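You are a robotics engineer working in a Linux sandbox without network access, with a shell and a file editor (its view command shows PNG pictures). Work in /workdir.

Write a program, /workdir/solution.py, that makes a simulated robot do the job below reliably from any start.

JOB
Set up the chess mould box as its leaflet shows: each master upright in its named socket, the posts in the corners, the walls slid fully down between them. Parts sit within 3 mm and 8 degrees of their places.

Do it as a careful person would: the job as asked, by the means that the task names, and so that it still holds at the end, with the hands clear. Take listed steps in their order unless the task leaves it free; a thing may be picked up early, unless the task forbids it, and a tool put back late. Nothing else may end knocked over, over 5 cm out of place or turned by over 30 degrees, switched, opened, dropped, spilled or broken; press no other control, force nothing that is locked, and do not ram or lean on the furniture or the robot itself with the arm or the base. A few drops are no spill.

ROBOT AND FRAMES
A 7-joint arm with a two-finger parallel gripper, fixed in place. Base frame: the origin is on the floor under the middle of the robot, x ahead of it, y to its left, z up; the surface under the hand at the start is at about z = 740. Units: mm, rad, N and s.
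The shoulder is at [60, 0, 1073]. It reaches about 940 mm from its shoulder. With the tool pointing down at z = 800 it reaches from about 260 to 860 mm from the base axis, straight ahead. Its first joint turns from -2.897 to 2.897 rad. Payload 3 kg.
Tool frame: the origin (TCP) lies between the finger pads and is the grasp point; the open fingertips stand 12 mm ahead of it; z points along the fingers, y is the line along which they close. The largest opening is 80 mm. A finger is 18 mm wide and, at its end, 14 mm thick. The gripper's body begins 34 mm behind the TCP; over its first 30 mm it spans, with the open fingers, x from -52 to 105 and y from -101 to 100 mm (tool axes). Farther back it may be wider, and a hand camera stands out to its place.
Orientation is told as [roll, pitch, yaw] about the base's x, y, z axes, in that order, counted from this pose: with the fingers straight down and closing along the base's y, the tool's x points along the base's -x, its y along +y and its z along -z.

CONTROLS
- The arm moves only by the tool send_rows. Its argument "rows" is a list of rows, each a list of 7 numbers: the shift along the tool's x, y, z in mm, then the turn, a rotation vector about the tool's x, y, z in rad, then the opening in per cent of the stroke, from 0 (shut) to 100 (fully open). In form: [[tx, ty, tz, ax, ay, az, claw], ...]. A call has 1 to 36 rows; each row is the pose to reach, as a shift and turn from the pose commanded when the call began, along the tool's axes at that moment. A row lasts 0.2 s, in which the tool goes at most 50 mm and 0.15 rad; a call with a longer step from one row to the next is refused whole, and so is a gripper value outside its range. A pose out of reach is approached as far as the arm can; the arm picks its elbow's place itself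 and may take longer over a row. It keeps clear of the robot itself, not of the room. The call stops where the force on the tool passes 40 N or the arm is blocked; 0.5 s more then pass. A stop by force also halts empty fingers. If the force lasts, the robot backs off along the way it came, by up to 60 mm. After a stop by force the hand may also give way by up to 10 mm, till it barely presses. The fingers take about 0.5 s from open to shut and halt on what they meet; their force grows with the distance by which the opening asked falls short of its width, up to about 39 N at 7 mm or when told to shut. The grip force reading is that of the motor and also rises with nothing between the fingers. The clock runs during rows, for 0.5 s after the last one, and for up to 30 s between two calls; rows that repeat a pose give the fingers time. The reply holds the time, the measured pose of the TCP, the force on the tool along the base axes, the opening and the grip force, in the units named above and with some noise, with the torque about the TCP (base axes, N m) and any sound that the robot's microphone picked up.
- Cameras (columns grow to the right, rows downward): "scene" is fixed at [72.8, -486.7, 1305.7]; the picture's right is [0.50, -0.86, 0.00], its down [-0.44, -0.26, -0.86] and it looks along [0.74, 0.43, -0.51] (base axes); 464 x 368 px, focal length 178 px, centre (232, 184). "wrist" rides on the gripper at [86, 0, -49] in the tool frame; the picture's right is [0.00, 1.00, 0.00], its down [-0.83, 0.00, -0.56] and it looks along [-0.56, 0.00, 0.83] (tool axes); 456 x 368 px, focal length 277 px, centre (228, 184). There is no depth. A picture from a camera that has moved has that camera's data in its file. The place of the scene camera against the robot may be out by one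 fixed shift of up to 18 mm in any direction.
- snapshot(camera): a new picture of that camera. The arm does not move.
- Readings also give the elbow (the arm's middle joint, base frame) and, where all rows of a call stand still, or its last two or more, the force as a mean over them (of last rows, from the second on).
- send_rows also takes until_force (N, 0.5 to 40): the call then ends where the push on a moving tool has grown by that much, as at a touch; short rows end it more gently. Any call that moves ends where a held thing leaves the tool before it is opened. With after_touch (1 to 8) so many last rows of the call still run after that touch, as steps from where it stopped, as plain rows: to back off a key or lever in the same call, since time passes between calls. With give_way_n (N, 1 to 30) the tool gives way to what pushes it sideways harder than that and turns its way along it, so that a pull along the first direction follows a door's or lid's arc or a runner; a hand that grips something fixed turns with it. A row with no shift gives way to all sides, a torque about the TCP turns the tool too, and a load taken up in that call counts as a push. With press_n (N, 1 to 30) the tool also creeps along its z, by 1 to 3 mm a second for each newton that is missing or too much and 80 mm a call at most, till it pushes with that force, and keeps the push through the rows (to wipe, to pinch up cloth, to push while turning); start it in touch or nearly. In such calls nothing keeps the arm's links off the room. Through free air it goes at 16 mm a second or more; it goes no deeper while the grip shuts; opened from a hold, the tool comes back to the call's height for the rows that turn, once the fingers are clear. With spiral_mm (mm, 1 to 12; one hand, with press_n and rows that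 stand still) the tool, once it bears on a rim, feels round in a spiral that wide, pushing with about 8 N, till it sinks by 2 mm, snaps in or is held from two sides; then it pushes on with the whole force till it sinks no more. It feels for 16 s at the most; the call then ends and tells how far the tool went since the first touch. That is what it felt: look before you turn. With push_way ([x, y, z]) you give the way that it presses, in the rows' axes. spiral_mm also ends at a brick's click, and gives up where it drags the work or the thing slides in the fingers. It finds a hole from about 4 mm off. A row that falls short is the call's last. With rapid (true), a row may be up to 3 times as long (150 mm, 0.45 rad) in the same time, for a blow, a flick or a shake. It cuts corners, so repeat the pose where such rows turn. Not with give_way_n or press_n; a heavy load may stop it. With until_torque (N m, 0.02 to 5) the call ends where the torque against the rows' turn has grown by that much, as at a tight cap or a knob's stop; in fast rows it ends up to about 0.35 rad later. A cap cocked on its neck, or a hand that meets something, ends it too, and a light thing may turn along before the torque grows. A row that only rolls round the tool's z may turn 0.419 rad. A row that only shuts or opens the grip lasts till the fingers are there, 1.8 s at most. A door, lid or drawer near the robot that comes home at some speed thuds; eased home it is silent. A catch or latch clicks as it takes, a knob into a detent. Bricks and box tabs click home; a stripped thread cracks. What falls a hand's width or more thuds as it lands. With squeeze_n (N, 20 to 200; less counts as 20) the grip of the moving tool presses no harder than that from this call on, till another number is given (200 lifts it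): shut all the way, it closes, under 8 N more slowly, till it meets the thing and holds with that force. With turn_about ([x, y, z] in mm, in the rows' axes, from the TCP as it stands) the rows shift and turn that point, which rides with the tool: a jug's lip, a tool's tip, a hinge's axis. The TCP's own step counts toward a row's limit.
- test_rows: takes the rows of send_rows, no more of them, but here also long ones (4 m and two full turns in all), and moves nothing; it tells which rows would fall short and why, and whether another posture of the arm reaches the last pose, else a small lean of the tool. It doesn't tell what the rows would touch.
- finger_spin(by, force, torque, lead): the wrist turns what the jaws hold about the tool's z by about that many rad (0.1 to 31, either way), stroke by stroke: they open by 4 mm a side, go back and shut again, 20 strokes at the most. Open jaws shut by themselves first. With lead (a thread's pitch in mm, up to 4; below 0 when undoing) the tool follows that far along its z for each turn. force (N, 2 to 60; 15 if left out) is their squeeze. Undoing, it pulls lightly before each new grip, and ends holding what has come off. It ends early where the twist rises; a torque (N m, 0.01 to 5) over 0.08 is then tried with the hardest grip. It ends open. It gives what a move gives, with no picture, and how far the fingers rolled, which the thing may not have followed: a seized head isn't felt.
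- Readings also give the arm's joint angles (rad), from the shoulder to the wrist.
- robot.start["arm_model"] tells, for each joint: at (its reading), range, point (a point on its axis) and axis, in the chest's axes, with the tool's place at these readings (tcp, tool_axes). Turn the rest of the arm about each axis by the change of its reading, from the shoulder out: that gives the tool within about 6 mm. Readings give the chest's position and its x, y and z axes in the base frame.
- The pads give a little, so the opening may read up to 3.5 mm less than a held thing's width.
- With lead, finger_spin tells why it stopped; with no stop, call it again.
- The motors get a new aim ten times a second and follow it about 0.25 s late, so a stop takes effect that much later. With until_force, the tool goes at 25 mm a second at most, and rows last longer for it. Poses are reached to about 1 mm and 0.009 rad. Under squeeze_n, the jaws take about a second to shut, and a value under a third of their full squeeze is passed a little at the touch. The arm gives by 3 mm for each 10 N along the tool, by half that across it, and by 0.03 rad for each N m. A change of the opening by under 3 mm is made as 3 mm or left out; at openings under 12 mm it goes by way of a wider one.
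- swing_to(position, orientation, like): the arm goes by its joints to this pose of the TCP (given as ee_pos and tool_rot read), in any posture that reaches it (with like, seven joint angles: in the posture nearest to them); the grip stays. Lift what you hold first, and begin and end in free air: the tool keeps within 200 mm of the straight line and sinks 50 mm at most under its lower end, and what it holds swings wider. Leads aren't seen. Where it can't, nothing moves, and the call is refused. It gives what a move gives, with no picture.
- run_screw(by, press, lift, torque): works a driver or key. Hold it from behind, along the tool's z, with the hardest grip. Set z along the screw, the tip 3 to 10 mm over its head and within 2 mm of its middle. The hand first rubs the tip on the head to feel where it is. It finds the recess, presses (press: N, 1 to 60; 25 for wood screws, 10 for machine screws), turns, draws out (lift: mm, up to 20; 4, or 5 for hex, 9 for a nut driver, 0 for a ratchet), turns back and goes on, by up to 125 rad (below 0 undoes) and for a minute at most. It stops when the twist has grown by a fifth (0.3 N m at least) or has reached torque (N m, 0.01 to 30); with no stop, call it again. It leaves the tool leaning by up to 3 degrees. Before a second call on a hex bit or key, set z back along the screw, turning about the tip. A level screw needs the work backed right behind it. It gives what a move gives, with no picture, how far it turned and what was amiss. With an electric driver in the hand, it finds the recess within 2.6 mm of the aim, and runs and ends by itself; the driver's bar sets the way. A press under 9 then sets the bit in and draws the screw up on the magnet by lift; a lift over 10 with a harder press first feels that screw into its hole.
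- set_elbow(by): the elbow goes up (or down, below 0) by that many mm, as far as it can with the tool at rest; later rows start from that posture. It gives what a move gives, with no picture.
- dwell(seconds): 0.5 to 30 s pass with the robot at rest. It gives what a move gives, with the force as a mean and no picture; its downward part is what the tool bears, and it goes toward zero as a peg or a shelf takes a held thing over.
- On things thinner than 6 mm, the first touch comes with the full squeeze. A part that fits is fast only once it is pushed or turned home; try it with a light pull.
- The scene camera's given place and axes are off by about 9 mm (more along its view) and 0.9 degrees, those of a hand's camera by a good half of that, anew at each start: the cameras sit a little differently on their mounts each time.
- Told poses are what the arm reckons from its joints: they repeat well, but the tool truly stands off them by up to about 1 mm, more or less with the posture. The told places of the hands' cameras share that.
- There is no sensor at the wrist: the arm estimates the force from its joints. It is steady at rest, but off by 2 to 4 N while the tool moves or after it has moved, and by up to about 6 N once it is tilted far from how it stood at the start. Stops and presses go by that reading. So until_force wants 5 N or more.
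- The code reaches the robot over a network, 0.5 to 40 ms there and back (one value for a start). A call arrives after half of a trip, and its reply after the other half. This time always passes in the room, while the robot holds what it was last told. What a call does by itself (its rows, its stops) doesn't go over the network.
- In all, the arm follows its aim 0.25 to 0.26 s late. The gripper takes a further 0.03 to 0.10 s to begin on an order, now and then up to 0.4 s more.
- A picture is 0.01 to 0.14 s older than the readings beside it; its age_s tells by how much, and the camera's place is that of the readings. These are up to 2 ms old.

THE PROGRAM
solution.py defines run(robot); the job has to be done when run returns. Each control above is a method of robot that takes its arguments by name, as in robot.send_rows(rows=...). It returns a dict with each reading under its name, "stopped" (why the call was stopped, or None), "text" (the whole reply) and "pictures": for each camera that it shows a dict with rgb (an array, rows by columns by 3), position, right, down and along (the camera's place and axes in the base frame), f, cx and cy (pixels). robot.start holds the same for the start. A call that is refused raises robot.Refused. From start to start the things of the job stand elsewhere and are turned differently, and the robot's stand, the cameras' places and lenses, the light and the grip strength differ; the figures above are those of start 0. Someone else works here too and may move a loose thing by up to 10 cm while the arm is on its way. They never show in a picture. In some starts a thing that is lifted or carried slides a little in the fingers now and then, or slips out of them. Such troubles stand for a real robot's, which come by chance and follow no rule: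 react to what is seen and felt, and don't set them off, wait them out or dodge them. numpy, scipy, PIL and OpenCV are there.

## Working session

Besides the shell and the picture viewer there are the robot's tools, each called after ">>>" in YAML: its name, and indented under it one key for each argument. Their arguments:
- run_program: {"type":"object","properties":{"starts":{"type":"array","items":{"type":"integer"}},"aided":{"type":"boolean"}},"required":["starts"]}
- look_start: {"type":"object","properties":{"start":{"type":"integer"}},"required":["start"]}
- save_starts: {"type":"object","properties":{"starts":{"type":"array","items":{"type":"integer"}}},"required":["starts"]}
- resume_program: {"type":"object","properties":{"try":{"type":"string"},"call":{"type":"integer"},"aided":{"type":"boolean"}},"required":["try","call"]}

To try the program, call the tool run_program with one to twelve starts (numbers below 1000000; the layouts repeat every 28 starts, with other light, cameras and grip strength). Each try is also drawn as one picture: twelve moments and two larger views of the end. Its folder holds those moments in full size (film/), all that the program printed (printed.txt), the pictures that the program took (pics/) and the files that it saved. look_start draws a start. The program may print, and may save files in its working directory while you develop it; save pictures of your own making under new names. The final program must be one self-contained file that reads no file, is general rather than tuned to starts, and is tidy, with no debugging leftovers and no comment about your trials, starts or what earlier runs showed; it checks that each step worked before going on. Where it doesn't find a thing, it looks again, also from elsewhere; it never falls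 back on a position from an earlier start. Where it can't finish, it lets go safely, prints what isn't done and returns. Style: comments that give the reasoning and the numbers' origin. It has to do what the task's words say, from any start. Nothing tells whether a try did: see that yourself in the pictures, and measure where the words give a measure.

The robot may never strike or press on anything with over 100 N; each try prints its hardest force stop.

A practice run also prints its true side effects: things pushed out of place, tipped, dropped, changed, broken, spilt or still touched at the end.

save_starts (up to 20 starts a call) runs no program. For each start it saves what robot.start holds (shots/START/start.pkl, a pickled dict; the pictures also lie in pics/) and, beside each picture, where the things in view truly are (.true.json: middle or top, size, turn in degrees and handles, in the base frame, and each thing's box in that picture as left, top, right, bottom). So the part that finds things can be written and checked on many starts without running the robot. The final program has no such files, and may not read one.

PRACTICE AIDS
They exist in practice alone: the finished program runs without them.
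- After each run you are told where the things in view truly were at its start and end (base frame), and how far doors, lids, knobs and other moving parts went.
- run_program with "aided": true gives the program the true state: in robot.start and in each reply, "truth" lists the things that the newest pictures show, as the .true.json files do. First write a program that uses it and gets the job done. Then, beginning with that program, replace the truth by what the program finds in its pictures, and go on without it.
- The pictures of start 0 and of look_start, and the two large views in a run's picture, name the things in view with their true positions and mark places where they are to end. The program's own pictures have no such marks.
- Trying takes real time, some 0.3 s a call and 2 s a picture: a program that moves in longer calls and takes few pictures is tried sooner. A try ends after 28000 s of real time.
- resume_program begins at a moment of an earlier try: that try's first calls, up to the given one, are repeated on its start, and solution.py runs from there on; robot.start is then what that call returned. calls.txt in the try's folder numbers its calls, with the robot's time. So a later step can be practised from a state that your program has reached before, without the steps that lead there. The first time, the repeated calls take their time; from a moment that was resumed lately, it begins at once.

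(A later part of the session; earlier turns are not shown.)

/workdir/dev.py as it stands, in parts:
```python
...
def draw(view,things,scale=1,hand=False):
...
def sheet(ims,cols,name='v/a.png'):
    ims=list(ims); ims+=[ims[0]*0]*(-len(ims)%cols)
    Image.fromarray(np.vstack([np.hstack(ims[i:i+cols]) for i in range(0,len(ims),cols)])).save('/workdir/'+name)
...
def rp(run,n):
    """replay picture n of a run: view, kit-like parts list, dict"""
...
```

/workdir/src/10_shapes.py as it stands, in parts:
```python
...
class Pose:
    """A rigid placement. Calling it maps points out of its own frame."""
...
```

>>> run_program:
  starts: [2,4,13,21]
  aided: true

```text
start 2: the program ran to its end; ended at 885 s after 611 calls; force stops 0; side effects: none; picture: runs/016_start2/film.png
truly, at the start (base frame, mm): blue bishop master middle [474.0, 530.0, 775.0], turned -45.0 degrees; white king master middle [428.0, 576.0, 782.0], turned -45.0 degrees; red queen master middle [520.0, 484.0, 779.0], turned -45.0 degrees; green rook master middle [421.0, 477.0, 771.0], turned -45.0 degrees; grey pawn master middle [442.0, 435.0, 768.0], turned -175.0 degrees; yellow knight master middle [375.0, 523.0, 774.0], turned -45.0 degrees; slotted corner post middle [587.0, 537.0, 793.0], turned -45.0 degrees; slotted corner post middle [548.0, 576.0, 793.0], turned -45.0 degrees; slotted corner post middle [509.0, 615.0, 793.0], turned -45.0 degrees; slotted corner post middle [470.0, 654.0, 793.0], turned -45.0 degrees; long mould wall middle [863.0, 141.0, 788.0], turned 45.0 degrees; long mould wall middle [824.0, 180.0, 788.0], turned 45.0 degrees; short mould wall middle [785.0, 219.0, 788.0], turned 45.0 degrees; short mould wall middle [746.0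, 258.0, 788.0], turned 45.0 degrees; mould base middle [633.0, 371.0, 757.0], turned -45.0 degrees; chess mould parts board middle [651.0, 389.0, 750.0], turned -45.0 degrees
truly, at the end (base frame, mm):

start 4: the program ran to its end; ended at 1125 s after 748 calls; force stops 0; side effects: none; picture: runs/016_start4/film.png
truly, at the start (base frame, mm): blue bishop master middle [660.0, -60.0, 775.0], turned -90.0 degrees; white king master middle [660.0, 5.0, 782.0], turned -90.0 degrees; red queen master middle [660.0, -125.0, 779.0], turned -90.0 degrees; green rook master middle [585.0, -60.0, 771.0], turned -90.0 degrees; grey pawn master middle [604.0, -113.0, 768.0], turned 115.0 degrees; yellow knight master middle [585.0, 5.0, 774.0], turned -90.0 degrees; slotted corner post middle [745.0, -135.0, 793.0], turned -90.0 degrees; slotted corner post middle [745.0, -80.0, 793.0], turned -90.0 degrees; slotted corner post middle [745.0, -25.0, 793.0], turned -90.0 degrees; slotted corner post middle [745.0, 30.0, 793.0], turned -90.0 degrees; long mould wall middle [660.0, -610.0, 788.0], turned 0.0 degrees; long mould wall middle [660.0, -555.0, 788.0], turned 0.0 degrees; short mould wall middle [660.0, -500.0, 788.0], turned 0.0 degrees; short mould wall middle [660.0, -445.0, 788.0], turned 0.0 degrees
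truly, at the end (base frame, mm): blue bishop master middle [683.0, -239.0, 786.0], turned -59.0 degrees; white king master middle [683.0, -285.0, 793.0], turned -93.0 degrees; red queen master middle [683.0, -331.0, 790.0], turned -92.0 degrees; green rook master middle [640.0, -238.0, 782.0], turned -93.0 degrees; grey pawn master middle [640.0, -284.0, 779.0], turned 113.0 degrees; yellow knight master middle [639.0, -331.0, 785.0], turned -90.0 degrees; slotted corner post middle [717.0, -367.0, 797.0], turned 1.0 degrees; slotted corner post middle [716.0, -203.0, 797.0], turned 0.0 degrees; slotted corner post middle [604.0, -367.0, 797.0], turned 0.0 degrees; slotted corner post middle [604.0, -203.0, 797.0], turned -90.0 degrees; long mould wall middle [604.0, -285.0, 804.0], turned -90.0 degrees; long mould wall middle [717.0, -284.0, 804.0], turned -90.0 degrees; short mould wall middle [660.0, -203.0, 804.0], turned 0.0 degrees; short mould wall middle [660.0, -367.0, 804.0], turned 0.0 degrees; mould base middle [661.0, -285.0, 757.0], turned -90.0 degrees; chess mould parts board middle [685.0, -285.0, 750.0], turned -90.0 degrees

start 13: the program crashed; ended at 859 s after 561 calls; force stops 0; side effects: none; picture: runs/016_start13/film.png
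truly, at the start (base frame, mm): blue bishop master middle [544.0, 460.0, 775.0], turned -45.0 degrees; white king master middle [499.0, 506.0, 782.0], turned -45.0 degrees; red queen master middle [590.0, 414.0, 779.0], turned -45.0 degrees; green rook master middle [491.0, 407.0, 771.0], turned -45.0 degrees; grey pawn master middle [537.0, 361.0, 768.0], turned -45.0 degrees; yellow knight master middle [446.0, 428.0, 774.0], turned -46.0 degrees; slotted corner post middle [658.0, 467.0, 793.0], turned -45.0 degrees; slotted corner post middle [619.0, 506.0, 793.0], turned -45.0 degrees; slotted corner post middle [580.0, 544.0, 793.0], turned -45.0 degrees; slotted corner post middle [541.0, 583.0, 793.0], turned -45.0 degrees; long mould wall middle [933.0, 71.0, 788.0], turned 45.0 degrees; long mould wall middle [894.0, 110.0, 788.0], turned 45.0 degrees; short mould wall middle [856.0, 148.0, 788.0], turned 45.0 degrees; short mould wall middle [817.0, 187.0, 788.0], turned 45.0 degrees
truly, at the end (base frame, mm): blue bishop master middle [687.0, 348.0, 786.0], turned -84.0 degrees; white king master middle [720.0, 315.0, 793.0], turned 136.0 degrees; green rook master middle [656.0, 318.0, 782.0], turned -46.0 degrees; yellow knight master middle [721.0, 252.0, 785.0], turned -44.0 degrees; slotted corner post middle [801.0, 281.0, 797.0], turned -135.0 degrees; slotted corner post middle [685.0, 397.0, 797.0], turned -135.0 degrees; slotted corner post middle [722.0, 202.0, 797.0], turned -135.0 degrees; slotted corner post middle [606.0, 318.0, 797.0], turned -45.0 degrees; long mould wall middle [470.0, 297.0, 748.0], turned -27.0 degrees; long mould wall middle [744.0, 340.0, 804.0], turned -45.0 degrees; short mould wall middle [856.0, 148.0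, 788.0], turned 45.0 degrees; short mould wall middle [817.0, 187.0, 788.0], turned 45.0 degrees; mould base middle [704.0, 300.0, 757.0], turned -45.0 degrees; chess mould parts board middle [721.0, 318.0, 750.0], turned -45.0 degrees
Traceback (most recent call last):
  File "solution.py", line 1359, in work
    self.advance()
    ~~~~~~~~~~~~^^
  File "solution.py", line 1348, in advance
    self.deliver(goal)
    ~~~~~~~~~~~~^^^^^^
  File "solution.py", line 1324, in deliver
    raise Trouble('the part could not be put down in a good place')
<run_path>.Trouble: the part could not be put down in a good place

During handling of the above exception, another exception occurred:

Traceback (most recent call last):
  File "solution.py", line 1370, in run
    job.work()
    ~~~~~~~~^^
  File "solution.py", line 1363, in work
    self.abandon()
    ~~~~~~~~~~~~^^
  File "solution.py", line 1333, in abandon
    self.kit.rise()
    ~~~~~~~~~~~~~^^
  File "solution.py", line 863, in rise
    self.arm.move(tool.shifted(lack * UP), 80)
    ~~~~~~~~~~~~~^^^^^^^^^^^^^^^^^^^^^^^^^^^^^
  File "solution.py", line 662, in move
    return self.send(poses + [goal] * 2, **how)
           ~~~~~~~~~^^^^^^^^^^^^^^^^^^^^^^^^^^^
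  File "solution.py", line 647, in send
    raise Trouble(stop or 'the arm fell short')
<run_path>.Trouble: the arm fell short

During handling of the above exception, another exception occurred:

Traceback (most recent call last):
  File "solution.py", line 1438, in run
    try: _run(_Robot(robot))
         ~~~~^^^^^^^^^^^^^^^
  File "solution.py", line 1373, in run
    job.abandon()
    ~~~~~~~~~~~^^
  File "solution.py", line 1333, in abandon
    self.kit.rise()
    ~~~~~~~~~~~~~^^
  File "solution.py", line 863, in rise
    self.arm.move(tool.shifted(lack * UP), 80)
    ~~~~~~~~~~~~~^^^^^^^^^^^^^^^^^^^^^^^^^^^^^
  File "solution.py", line 662, in move
    return self.send(poses + [goal] * 2, **how)
           ~~~~~~~~~^^^^^^^^^^^^^^^^^^^^^^^^^^^
  File "solution.py", line 647, in send
    raise Trouble(stop or 'the arm fell short')
<run_path>.Trouble: the arm fell short

start 21: the program ran to its end; ended at 1203 s after 763 calls; force stops 0; side effects: none; picture: runs/016_start21/film.png
truly, at the start (base frame, mm): blue bishop master middle [660.0, 140.0, 775.0], turned -90.0 degrees; white king master middle [671.0, 191.0, 782.0], turned -31.0 degrees; red queen master middle [660.0, 75.0, 779.0], turned -90.0 degrees; green rook master middle [585.0, 140.0, 771.0], turned -90.0 degrees; grey pawn master middle [594.0, 59.0, 768.0], turned 61.0 degrees; yellow knight master middle [601.0, 193.0, 774.0], turned 44.0 degrees; slotted corner post middle [745.0, 65.0, 793.0], turned -90.0 degrees; slotted corner post middle [745.0, 120.0, 793.0], turned -90.0 degrees; slotted corner post middle [745.0, 175.0, 793.0], turned -90.0 degrees; slotted corner post middle [745.0, 230.0, 793.0], turned -90.0 degrees; long mould wall middle [660.0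, -410.0, 788.0], turned 0.0 degrees; long mould wall middle [660.0, -355.0, 788.0], turned 0.0 degrees; short mould wall middle [660.0, -300.0, 788.0], turned 0.0 degrees; short mould wall middle [660.0, -245.0, 788.0], turned 0.0 degrees; mould base middle [660.0, -85.0, 757.0], turned -90.0 degrees; chess mould parts board middle [685.0, -85.0, 750.0], turned -90.0 degrees
truly, at the end (base frame, mm): blue bishop master middle [683.0, -39.0, 786.0], turned -57.0 degrees; white king master middle [683.0, -84.0, 793.0], turned -92.0 degrees; red queen master middle [683.0, -131.0, 790.0], turned -92.0 degrees; green rook master middle [639.0, -39.0, 782.0], turned -89.0 degrees; grey pawn master middle [639.0, -85.0, 779.0], turned 67.0 degrees; yellow knight master middle [639.0, -130.0, 785.0], turned -90.0 degrees; slotted corner post middle [716.0, -167.0, 797.0], turned 1.0 degrees; slotted corner post middle [716.0, -2.0, 797.0], turned 0.0 degrees; slotted corner post middle [604.0, -167.0, 797.0], turned 0.0 degrees; slotted corner post middle [604.0, -3.0, 797.0], turned -90.0 degrees; long mould wall middle [604.0, -84.0, 804.0], turned -90.0 degrees; long mould wall middle [716.0, -84.0, 804.0], turned -90.0 degrees; short mould wall middle [661.0, -3.0, 804.0], turned 0.0 degrees; short mould wall middle [661.0, -167.0, 804.0], turned 0.0 degrees; mould base middle [660.0, -85.0, 757.0], turned -90.0 degrees; chess mould parts board middle [685.0, -85.0, 750.0], turned -90.0 degrees
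```

```bash
cd /workdir && cat > lg.sh <<'EOF'
#!/bin/bash
# terse log: lg.sh RUN [from to]
for d in runs/$1*; do echo "== $d"; grep -v "seek\|hold True\|   base\|   lower left -\?[01]\.\|gripped\|DONE True\|END\|calibrated True\|   cross\|SURVEY \[  0 235\|as much as was asked\|it sank and" $d/log.txt | sed -E 's/ y-?[0-9.]+ t0\.[0-9]$//; s/^\[[0-9]+ /[/; s/ +/ /g' | awk '/PICK/{if(l)printf "%s ",w; l=$0; w=substr($4,1,2); next} {if(l){print ""; print l; l=""} print}' | cut -c1-140 | sed -n "${2:-1},${3:-40}p"; done
EOF
./lg.sh 016
```

```text
== runs/016_start13
qu 
[c53 p24] PICK king [ -0.9 290.5 -16. ]
[c82 p34] lower left 4.2
[c86 p35] the king is not in its place; looking again
[c89 p36] SURVEY [ 23. 3. 107.]

[c95 p39] PICK king [17.4 0.5 -0.6] y-89.0 t15.1
[c115 p46] lower left 5.0
[c126 p50] DONE False king q0.89 d[ 0.2 -0.4 0. ] (true-est [-0.4 0.1 -0.2] y102 t0)
ki bi 
[c175 p69] PICK knight [-92.4 272.3 -16. ]
[c189 p74] the knight has moved in the fingers
[c189 p74] hold False q0.27 d[ 0.3 -0. -0.5] at [-144. 216. -12.] (true-est [-0.7 2.2 -2.4] y0 t0)
[c204 p79] lower left 7.4

[c208 p80] PICK pawn [-74.8 161. -16. ]
[c225 p86] lower left 4.4

[c229 p87] PICK rook [-75.2 225.3 -16. ]
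[c250 p94] lower left 4.4
po po po 
[c352 p131] PICK post [ 84.6 315.5 -16. ]
[c374 p139] lower left 11.2
lo 
[c459 p172] PICK long [ 0.9 -325.4 -16. ]
[c467 p175] the long has moved in the fingers
[c467 p175] hold False q0.85 d[ 1.5 -0.1 1.6] at [ 3. -325. 1.] (true-est [-1.2 0.2 0.8] y0 t0)
[c467 p175] SETDOWN [ 3.1 -324.7 1. ]
[c507 p191] the arm fell short; putting the long down
[c508 p192] the long has moved in the fingers
[c508 p192] hold False q0.90 d[ 0.2 -0.1 -0.9] at [ -1. 140. -19.] (true-est [-1.7 1.1 4.1] y0 t0)
[c508 p192] SETDOWN [ -0.5 139.9 -19.2] y-0.2 t1.2
[c511 p193] the long has moved in the fingers
[c511 p193] hold False q0.83 d[ 0.5 -0.1 0.6] at [ -1. 140. -3.] (true-est [-2.4 1.2 3.3] y0 t1)
[c511 p193] SETDOWN [ -1.4 139.6 -3.4] y-0.2 t1.5
[c524 p197] the arm fell short; putting the long down
[c525 p198] the long has moved in the fingers
[c525 p198] hold False q0.90 d[-0.2 -0. 0.4] at [-12. 140. -18.] (true-est [-1.1 1.1 3.2] y0 t0)
[c525 p198] SETDOWN [-12.2 139.6 -18.3] y-0.4 t1.3
[c556 p208] the arm fell short; putting the long down
== runs/016_start2
qu 
[c54 p24] PICK king [ -0.2 289.7 -16. ]
[c94 p38] DONE False king q0.89 d[0.3 0. 0. ] (true-est [ 0.1 -0.9 -0.2] y2 t0)
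ki bi kn pa 
[c194 p73] PICK rook [-75.1 224.6 -16. ]
[c199 p75] the rook is not between the fingers; looking again
[c202 p76] SURVEY [-75. 225. 23.]

[c208 p79] PICK rook [-101.4 137.6 -16. ]
[c222 p84] the rook has moved in the fingers
[c222 p84] hold False q0.70 d[-4.8 -0.4 1.7] at [-23. 46. 8.] (true-est [ 2.4 -0. -0.6] y111 t0)
[c226 p85] lower left 2.3
po po po po 
[c350 p131] PICK long [ 0. -271.1 -16. ] y-0.1 t1.0
[c358 p134] the long has moved in the fingers
[c358 p134] hold False q0.85 d[1.6 1. 3.3] at [ -0. -269. 5.] (true-est [ 0.9 -0.3 -1.9] y0 t0)
[c358 p134] SETDOWN [ -0.1 -268.7 4.5] y0.7 t1.9
[c394 p149] lower left 4.7
[c401 p152] the long has moved in the fingers
[c401 p152] hold False q0.89 d[1.5 0.1 5.2] at [ 2. 213. -7.] (true-est [ 0.6 -0.3 -0.9] y0 t0)
[c401 p152] SETDOWN [ 2.2 212.7 -6.7] y0.8 t1.5
[c411 p156] the long has moved in the fingers
[c411 p156] hold False q0.84 d[1.7 0.2 5.8] at [ 2. 211. -7.] (true-est [ 0.2 -1.1 -0.6] y0 t0)
[c411 p156] SETDOWN [ 2.4 210.8 -6.9] y0.1 t1.6

[c464 p175] PICK long [ -0. -325.6 -16. ]
[c511 p193] the long has moved in the fingers
[c511 p193] hold False q0.71 d[0.1 1.6 0.5] at [-55. 1. 58.] (true-est [-1. -0.2 2.3] y0 t0)
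[c511 p193] SETDOWN [-55. 0.7 58.2]
[c522 p197] the long is not between the fingers; looking again
[c525 p198] SURVEY [-108. 14. 40.]

[c531 p201] PICK long [58.5 1.4 0. ] y-90.0 t1.7
[c536 p203] the long is not between the fingers; looking again
[c539 p204] SURVEY [60. 30. 56.]

[c545 p207] PICK long [57.3 -5.2 0. ] y-90.0 t1.0
[c545 p207] there is no way to grip the long; looking again
[c547 p208] SURVEY [ 28. 119. 225.]

== runs/016_start21
qu ki bi kn pa ro 
[c195 p75] PICK post [ 85.3 149.8 -16. ]
[c223 p86] lower left 10.5

[c227 p87] PICK post [ 85.2 204.8 -16. ]
[c253 p95] lower left 10.8
po po 
[c323 p121] PICK long [ 0.5 -270.3 -16. ]
[c331 p124] the long has moved in the fingers
[c331 p124] hold False q0.91 d[1.1 0.1 4.4] at [ 1. -270. 3.] (true-est [ 0.6 1.4 -0.7] y0 t0)
[c331 p124] SETDOWN [ 0.7 -269.5 3.4] y0.2 t1.2
[c334 p125] the long has moved in the fingers
[c334 p125] hold False q0.81 d[0. 0.4 2.1] at [ -55. -255. -18.] (true-est [-0.8 1.3 2.7] y0 t0)
[c334 p125] SETDOWN [ -55.3 -254.7 -18. ]
[c350 p132] lower left -2.5
lo sh 
[c515 p191] PICK short [ 0.6 -214.8 -16. ]
[c569 p211] SURVEY [0 0]

[c575 p214] PICK long [-52.1 -0.6 0.1] y-90.2 t3.0
[c580 p216] the long is not between the fingers; looking again
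[c583 p217] SURVEY [-51. 29. 56.]
[c589 p220] SURVEY [-21. 0. 15.]

[c595 p223] PICK long [-51.9 -3.5 0.1] y-90.0 t3.2
[c600 p225] the long is not between the fingers; looking again
[c603 p226] SURVEY [-50. 29. 56.]
[c609 p229] SURVEY [-21. 0. 15.]

[c615 p232] PICK long [-51.8 -3.5 0.1] y-90.0 t3.2
[c623 p235] the long is not between the fingers; looking again
[c626 p236] SURVEY [-58. -29. 56.]
[c632 p239] SURVEY [-21. -45. 20.]

[c638 p242] PICK long [-54.6 4.3 0. ] y89.9 t1.1
[c645 p245] the long is not between the fingers; looking again
[c648 p246] SURVEY [-58. -29. 56.]
[c654 p249] SURVEY [-21. -46. 20.]

[c660 p252] PICK long [-51.8 3.9 0.1] y90.0 t3.3
== runs/016_start4
qu ki bi kn 
[c157 p61] PICK pawn [-55.8 171.8 -16. ]
[c175 p67] lower left 4.7

[c179 p68] PICK rook [-75.1 224.7 -16. ]
[c200 p75] lower left 4.5

[c204 p76] PICK post [ 85. 149.9 -16. ]
[c230 p86] the post has moved in the fingers
[c230 p86] hold False q0.76 d[-0. 0.1 0.3] at [ 56. -83. 9.] (true-est [ 0.6 0.5 -2.6] y0 t0)
[c234 p87] lower left 13.2
po po po lo 
[c404 p151] PICK long [ 0.3 -325.8 -16. ]
[c446 p168] the long has moved in the fingers
[c446 p168] hold False q0.86 d[0.2 0.1 1.6] at [-56. -3. 82.] (true-est [0.1 2.3 0.5] y0 t3)
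[c446 p168] SETDOWN [-55.9 -2.6 81.6] y-89.9 t2.9
sh 
[c516 p191] PICK short [ 0.4 -215.4 -16. ]
[c571 p211] SURVEY [0 0]

[c577 p214] PICK short [-4.7 77.9 0.1] y0.2 t3.1
[c584 p217] the short is not between the fingers; looking again
[c587 p218] SURVEY [-5. 83. 56.]
[c593 p221] SURVEY [-20. 47. 17.]

[c599 p224] PICK long [59.5 3.5 0. ] y-89.8 t2.7
[c606 p227] the long is not between the fingers; looking again
[c609 p228] SURVEY [58. 31. 56.]

[c615 p231] PICK long [57.3 -4.3 0. ]
[c620 p233] the long is not between the fingers; looking again
[c623 p234] SURVEY [55. 27. 56.]

[c629 p237] PICK long [57.3 -4.1 0. ]
[c635 p239] the long is not between the fingers; looking again
[c638 p240] SURVEY [ 54. -36. 66.]

[c644 p243] PICK long [57.4 4.8 0. ]
[c654 p247] the long is not between the fingers; looking again
[c657 p248] SURVEY [56. 29. 62.]
```

```bash
cd /workdir && sed -n '/c8[0-9] /p;/c11[3-9] /p;/c12[0-6] /p' runs/016_start13/log.txt | cut -c1-175; echo; sed -n '/c8[0-9] /p;/c9[0-4] /p' runs/016_start2/log.txt | grep -v "hold True" | cut -c1-150; echo; sed -n '/c49[5-9] /p;/c50[0-9] /p;/c55[0-9] /p' runs/016_start13/log.txt | cut -c1-150; sed -n '505,509p' runs/016_start13/calls.txt | cut -c1-400
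```

```text
[129 c80 p34]    hold True q0.81 d[-0.  0.  2.] at [21. -0.  5.]  (true-est [-0.6  0.2  0.5] y-1 t1)
[129 c80 p34]    base q0.90 d[-0.3 -0.1  0. ] [-0.7  0.5  0. ] y-0.2 t0.0
[132 c82 p34]       stop: stopped in row 5: the force on the tool changed by as much as was asked; th [0.9, -0.9, 1.4] 19.9
[132 c82 p34]    lower left 4.2
[153 c86 p35]    base q0.79 d[-0.  -0.1  0. ] [-0.7  0.4  0. ] y-0.1 t0.0
[153 c86 p35] the king is not in its place; looking again
[156 c89 p36]    base q0.91 d[ 0.4 -0.6  0. ] [-0.3 -0.2  0. ] y-0.1 t0.0
[156 c89 p36] SURVEY [ 23.   3. 107.]
[190 c113 p46]    hold True q0.27 d[ 0.5  0.2 -0.3] at [22. -0.  6.]  (true-est [-0.2 -0.1 -0. ] y94 t1)
[190 c113 p46]    base q0.97 d[-0.2  1.   0. ] [-0.5  0.8  0. ] y-0.0 t0.0
[193 c115 p46]       stop: stopped in row 4: the force on the tool changed by as much as was asked; th [1.4, -1.0, 1.1] 19.9
[193 c115 p46]    lower left 5.0
[213 c119 p47]    base q0.95 d[ 1.2 -0.5  0. ] [0.7 0.3 0. ] y0.1 t0.0
[225 c126 p50]    cross [23.3 -0.7 -5. ] y-78.0 t0.0  (true-est [-0.4  0.1 -0.2] y0 t0)
[225 c126 p50]    DONE False king q0.89 d[ 0.2 -0.4  0. ]  (true-est [-0.4  0.1 -0.2] y102 t0)
[225 c126 p50] PICK king [23.3 -0.7 -5. ] y-78.0 t0.0

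[129 c83 p34]    base q0.91 d[-0.1 -0.2  0. ] [-0.3 -0.1  0. ] y0.0 t0.0
[132 c85 p34]       stop: stopped in row 6: the force on the tool changed by as much as was asked; th [-0.4, -2.2, -0.3] 19.8
[132 c85 p34]    lower left 0.3
[135 c88 p35]    base q0.75 d[-0.1 -0.2  0. ] [-0.4 -0.2  0. ] y-0.0 t0.0
[143 c94 p38]    cross [23.  -0.4 -5. ] y8.0 t0.0  (true-est [ 0.1 -0.9 -0.2] y-5 t0)
[143 c94 p38]    DONE False king q0.89 d[0.3 0.  0. ]  (true-est [ 0.1 -0.9 -0.2] y2 t0)
[143 c94 p38] PICK king [23.  -0.4 -5. ] y8.0 t0.0

[792 c496 p187]    hold True q0.87 d[-1.3  0.   0. ] at [-45. 132.  -9.]  (true-est [-2.2  0.6 -0.3] y0 t0)
[795 c498 p188]    hold True q0.86 d[ 0.1 -0.  -0.2] at [ -0. 139.  -9.]  (true-est [-1.4  0.6  1. ] y0 t0)
[795 c499 p189]    hold True q0.86 d[-0.5 -0.  -0.9] at [ -0. 139.  -9.]  (true-est [-1.4  0.8  1. ] y0 t0)
[797 c500 p189]       stop: stopped in row 5: the force on the tool changed by as much as was asked; th [-0.1, -1.2, 1.8] 4.7
[797 c500 p189]    lower left -0.3
[804 c507 p191] the arm fell short; putting the long down
[804 c508 p192] the long has moved in the fingers
[804 c508 p192]    hold False q0.90 d[ 0.2 -0.1 -0.9] at [ -1. 140. -19.]  (true-est [-1.7  1.1  4.1] y0 t0)
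[804 c508 p192] SETDOWN [ -0.5 139.9 -19.2] y-0.2 t1.2
[850 c551 p208]    hold True q0.88 d[ 0.4 -0.4  0.4] at [-123.  188.   -6.]  (true-est [-0.6  0.7  0.3] y0 t2)
[854 c556 p208] the arm fell short; putting the long down
[854 c557 p209]    hold True q0.89 d[0.2 0.1 1.5] at [-124.  178.  -10.]  (true-est [-0.6  1.8  0.6] y0 t4)
[854 c557 p209] the part could not be put down in a good place; looking again
[856 c558 p209]       stop: stopped in row 4: the force on the tool changed by as much as was asked; th [0.6, -0.4, 0.5] 4.7
[856 c558 p209]    lower left -5.7
505 801.2 s snapshot
506 802.7 s send_rows
507 804.4 s send_rows
508 804.4 s snapshot
509 806.4 s send_rows
```

```bash
cd /workdir && cat > t1.py <<'EOF'
from dev import *
ims=[]
for run,n in (('016_start2',133),('016_start2',134),('016_start2',151),('016_start2',152),('016_start21',124),('016_start2',193),('016_start4',167),('016_start4',168)):
    v,parts,d=rp(run,n)
    if d['held'] is None: T=[(k,p) for k,p in parts if p and k=='long']
    else: T=[(parts[d['held']][0],v.tool*Pose(*d['hold']))]
    im=draw(v,T,2.01)[:736,:912]; ims.append(im[:,256:-256])
sheet(ims,4)
EOF
python3 t1.py
```

```text
(no output)
```

View /workdir/v/a.png

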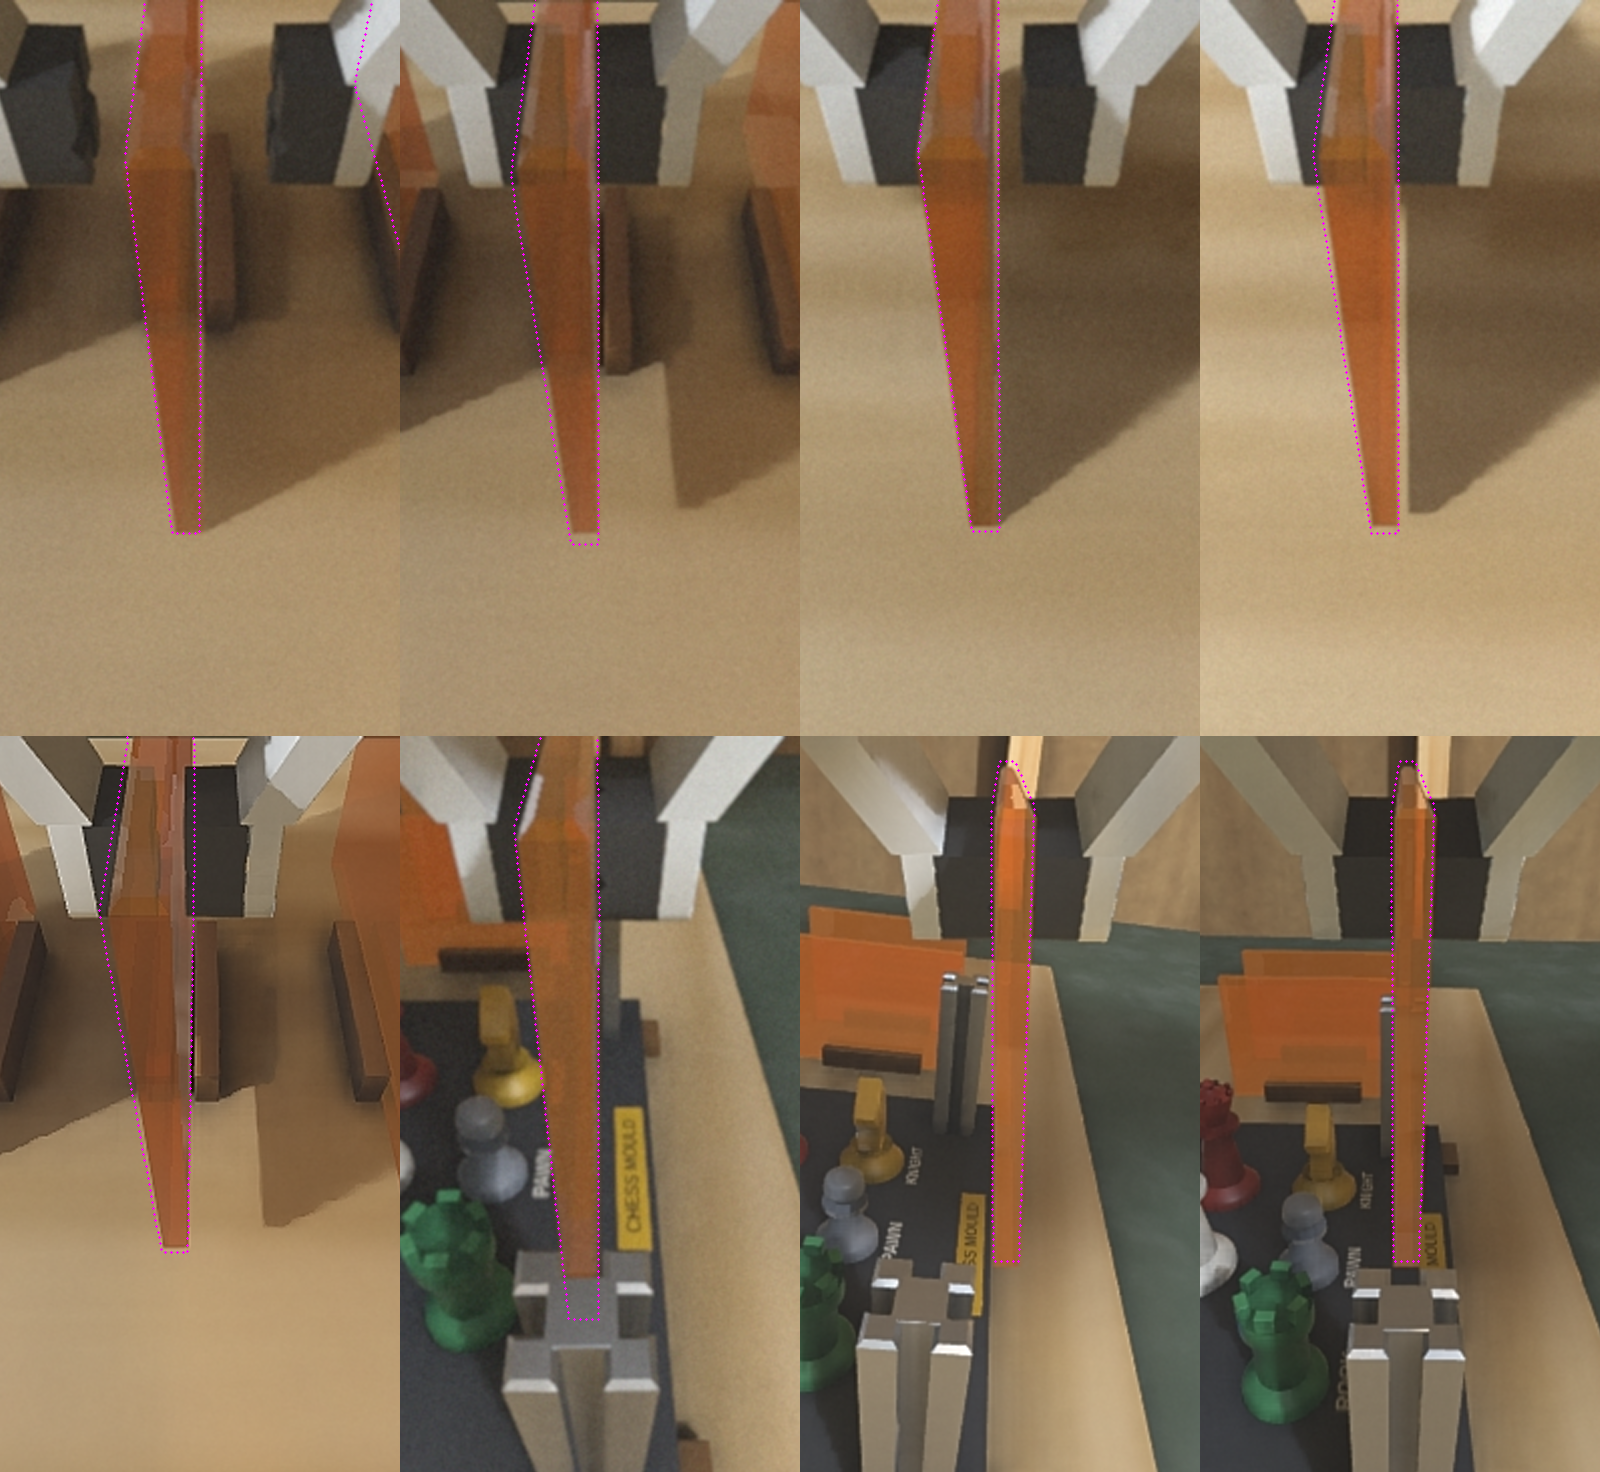

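```bash
cd /workdir && wc -l src/*.py && cat build.sh && cat debug.py
```

```text
  136 src/10_shapes.py
  258 src/20_vision.py
  171 src/25_search.py
  113 src/30_arm.py
  118 src/40_plan.py
  234 src/50_kit.py
  346 src/60_job.py
 1376 total
#!/bin/bash
# ./build.sh [extra files]: final = src only; practice = src + debug.py
cd /workdir; cat src/[1-8]*.py "$@" > solution.py; python3 -m py_compile solution.py


# ---- practice harness (never part of the final program)
import builtins, pickle, time, traceback, os
_log=open('log.txt','w'); _S={'n':0,'calls':0,'truth':None,'t':0}
def print(*a,**k): builtins.print('[%d c%d p%d]'%(_S['t'],_S['calls'],_S['n']),*a,**k,file=_log,flush=True)
np.set_printoptions(suppress=True,precision=1,linewidth=170)
class _Robot:
    def __init__(s,r): s.r=r; s.start=r.start; s.Refused=r.Refused
    def __getattr__(s,name):
        def call(**k):
            l=getattr(s.r,name)(**k); _S['calls']+=1; _S['t']=l.get('time_s',_S['t'])
            if name=='snapshot': _S['n']+=1; _S['truth']=l.get('truth'); _S['pic']=l['pictures']
            else:
                _S['last']=l
                if l.get('stopped'): print('      stop:',l['stopped'][:75],l['contact_force'],l['opening'])
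            return l
        return call
def _fmt(p): return '%s y%.1f t%.1f'%(p.p,heading(p.R[:,0]),p.tilt) if p else 'None'
def _true(kind,pose):
    if not _S['truth']: return ''
    arm=_S['job'].arm; c=pose([0,0,HEIGHT[kind]/2]); T=[t for t in _S['truth'] if kind in t['name']]
    if not T: return ' (unlisted)'
    t=min(T,key=lambda t:np.linalg.norm(arm.frame(t['centre'])-c))
    return ' (true-est %s y%d t%s)'%(arm.frame(t['centre'])-c,(t['yaw']+heading(arm.frame.R[:,0])+(0 if kind in WALLS else 90)-heading(pose.R[:,0])+180)%360-180,t['tilt'])
_look=Kit.look
def look(self):
    v=_look(self); j=_S['job']; P=lambda p:p and (p.p,p.R)
    pickle.dump(dict(pic=_S['pic']['wrist'],frame=P(self.arm.frame),corr=P(self.arm.correction),opening=self.arm.opening,grey=self.palette and self.palette.grey,base=P(self.base),
        parts=[(p.kind,P(p.pose)) for p in self.parts],held=j.part and self.parts.index(j.part),hold=P(j.hold),truth=_S['truth'],aim=P(self.arm.tool),calls=_S['calls']),open('p%03d.pkl'%_S['n'],'wb'))
    return v
Kit.look=look
_fit=fit
def fit(kind,pose,views,*a,**k):
    r=_fit(kind,pose,views,*a,**k); _S['fit']=(kind,pose,r); return r
def _wrap(cls,name,before=None,after=None):
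    f=getattr(cls,name)
    def g(self,*a,**k):
        if before: before(self,*a,**k)
        r=f(self,*a,**k)
        if after: after(self,r,*a,**k)
        return r
    setattr(cls,name,g)
def _lastfit():
    k,p0,(p,q)=_S['fit']; return 'q%.2f d%s'%(q,p.p-p0.p)
_wrap(Job,'pick',lambda s,p,g:print('PICK',p.kind,_fmt(p.pose)),lambda s,r,p,g:print('   gripped',s.arm.opening,'yaw %.0f tilt %.0f'%(s.arm.yaw(s.arm.tool),180-s.arm.tool.tilt),_lastfit(),_true(p.kind,p.pose)))
_wrap(Job,'check_hold',None,lambda s,r:print('   hold',bool(r),_lastfit(),'at',s.part.pose.p.round(),_true(s.part.kind,s.part.pose)))
_wrap(Job,'lower',None,lambda s,r,*a:print('   lower left %.1f'%r))
_wrap(Job,'finish',None,lambda s,r,t:print('   DONE',bool(s.kit.placed(_S['fit'][0],t)),_S['fit'][0],_lastfit(),_true(_S['fit'][0],_S['fit'][2][0])))
_wrap(Kit,'read_cross',None,lambda s,r,p:print('   cross',_fmt(p.pose),_true('king',p.pose)))
_wrap(Job,'set_down',lambda s,g:print('SETDOWN',_fmt(s.part.pose)))
_wrap(Kit,'check_base',None,lambda s,r,*a:print('   base',_lastfit(),_fmt(s.base)))
_wrap(Kit,'calibrate',None,lambda s,r:print('calibrated',r,_fmt(s.arm.frame.inv()),s.arm.correction.p))
_wrap(Kit,'seek',None,lambda s,r,p,*a:print('   seek',p.kind,_fmt(p.pose),_true(p.kind,p.pose) if p.pose else ''))
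_wrap(Kit,'survey',lambda s,a,*k:print('SURVEY',np.round(a)))
_init=Job.__init__
def init(self,robot): _init(self,robot); _S['job']=self
Job.__init__=init
_run=run
def run(robot):
    t=time.time()
    try: _run(_Robot(robot))
    except Exception: print(traceback.format_exc()); raise
    print('real %.0f s, cpu %.0f s'%(time.time()-t,time.process_time()))
    for p in _S['job'].kit.parts: print('END',p.kind,_fmt(p.pose))
```

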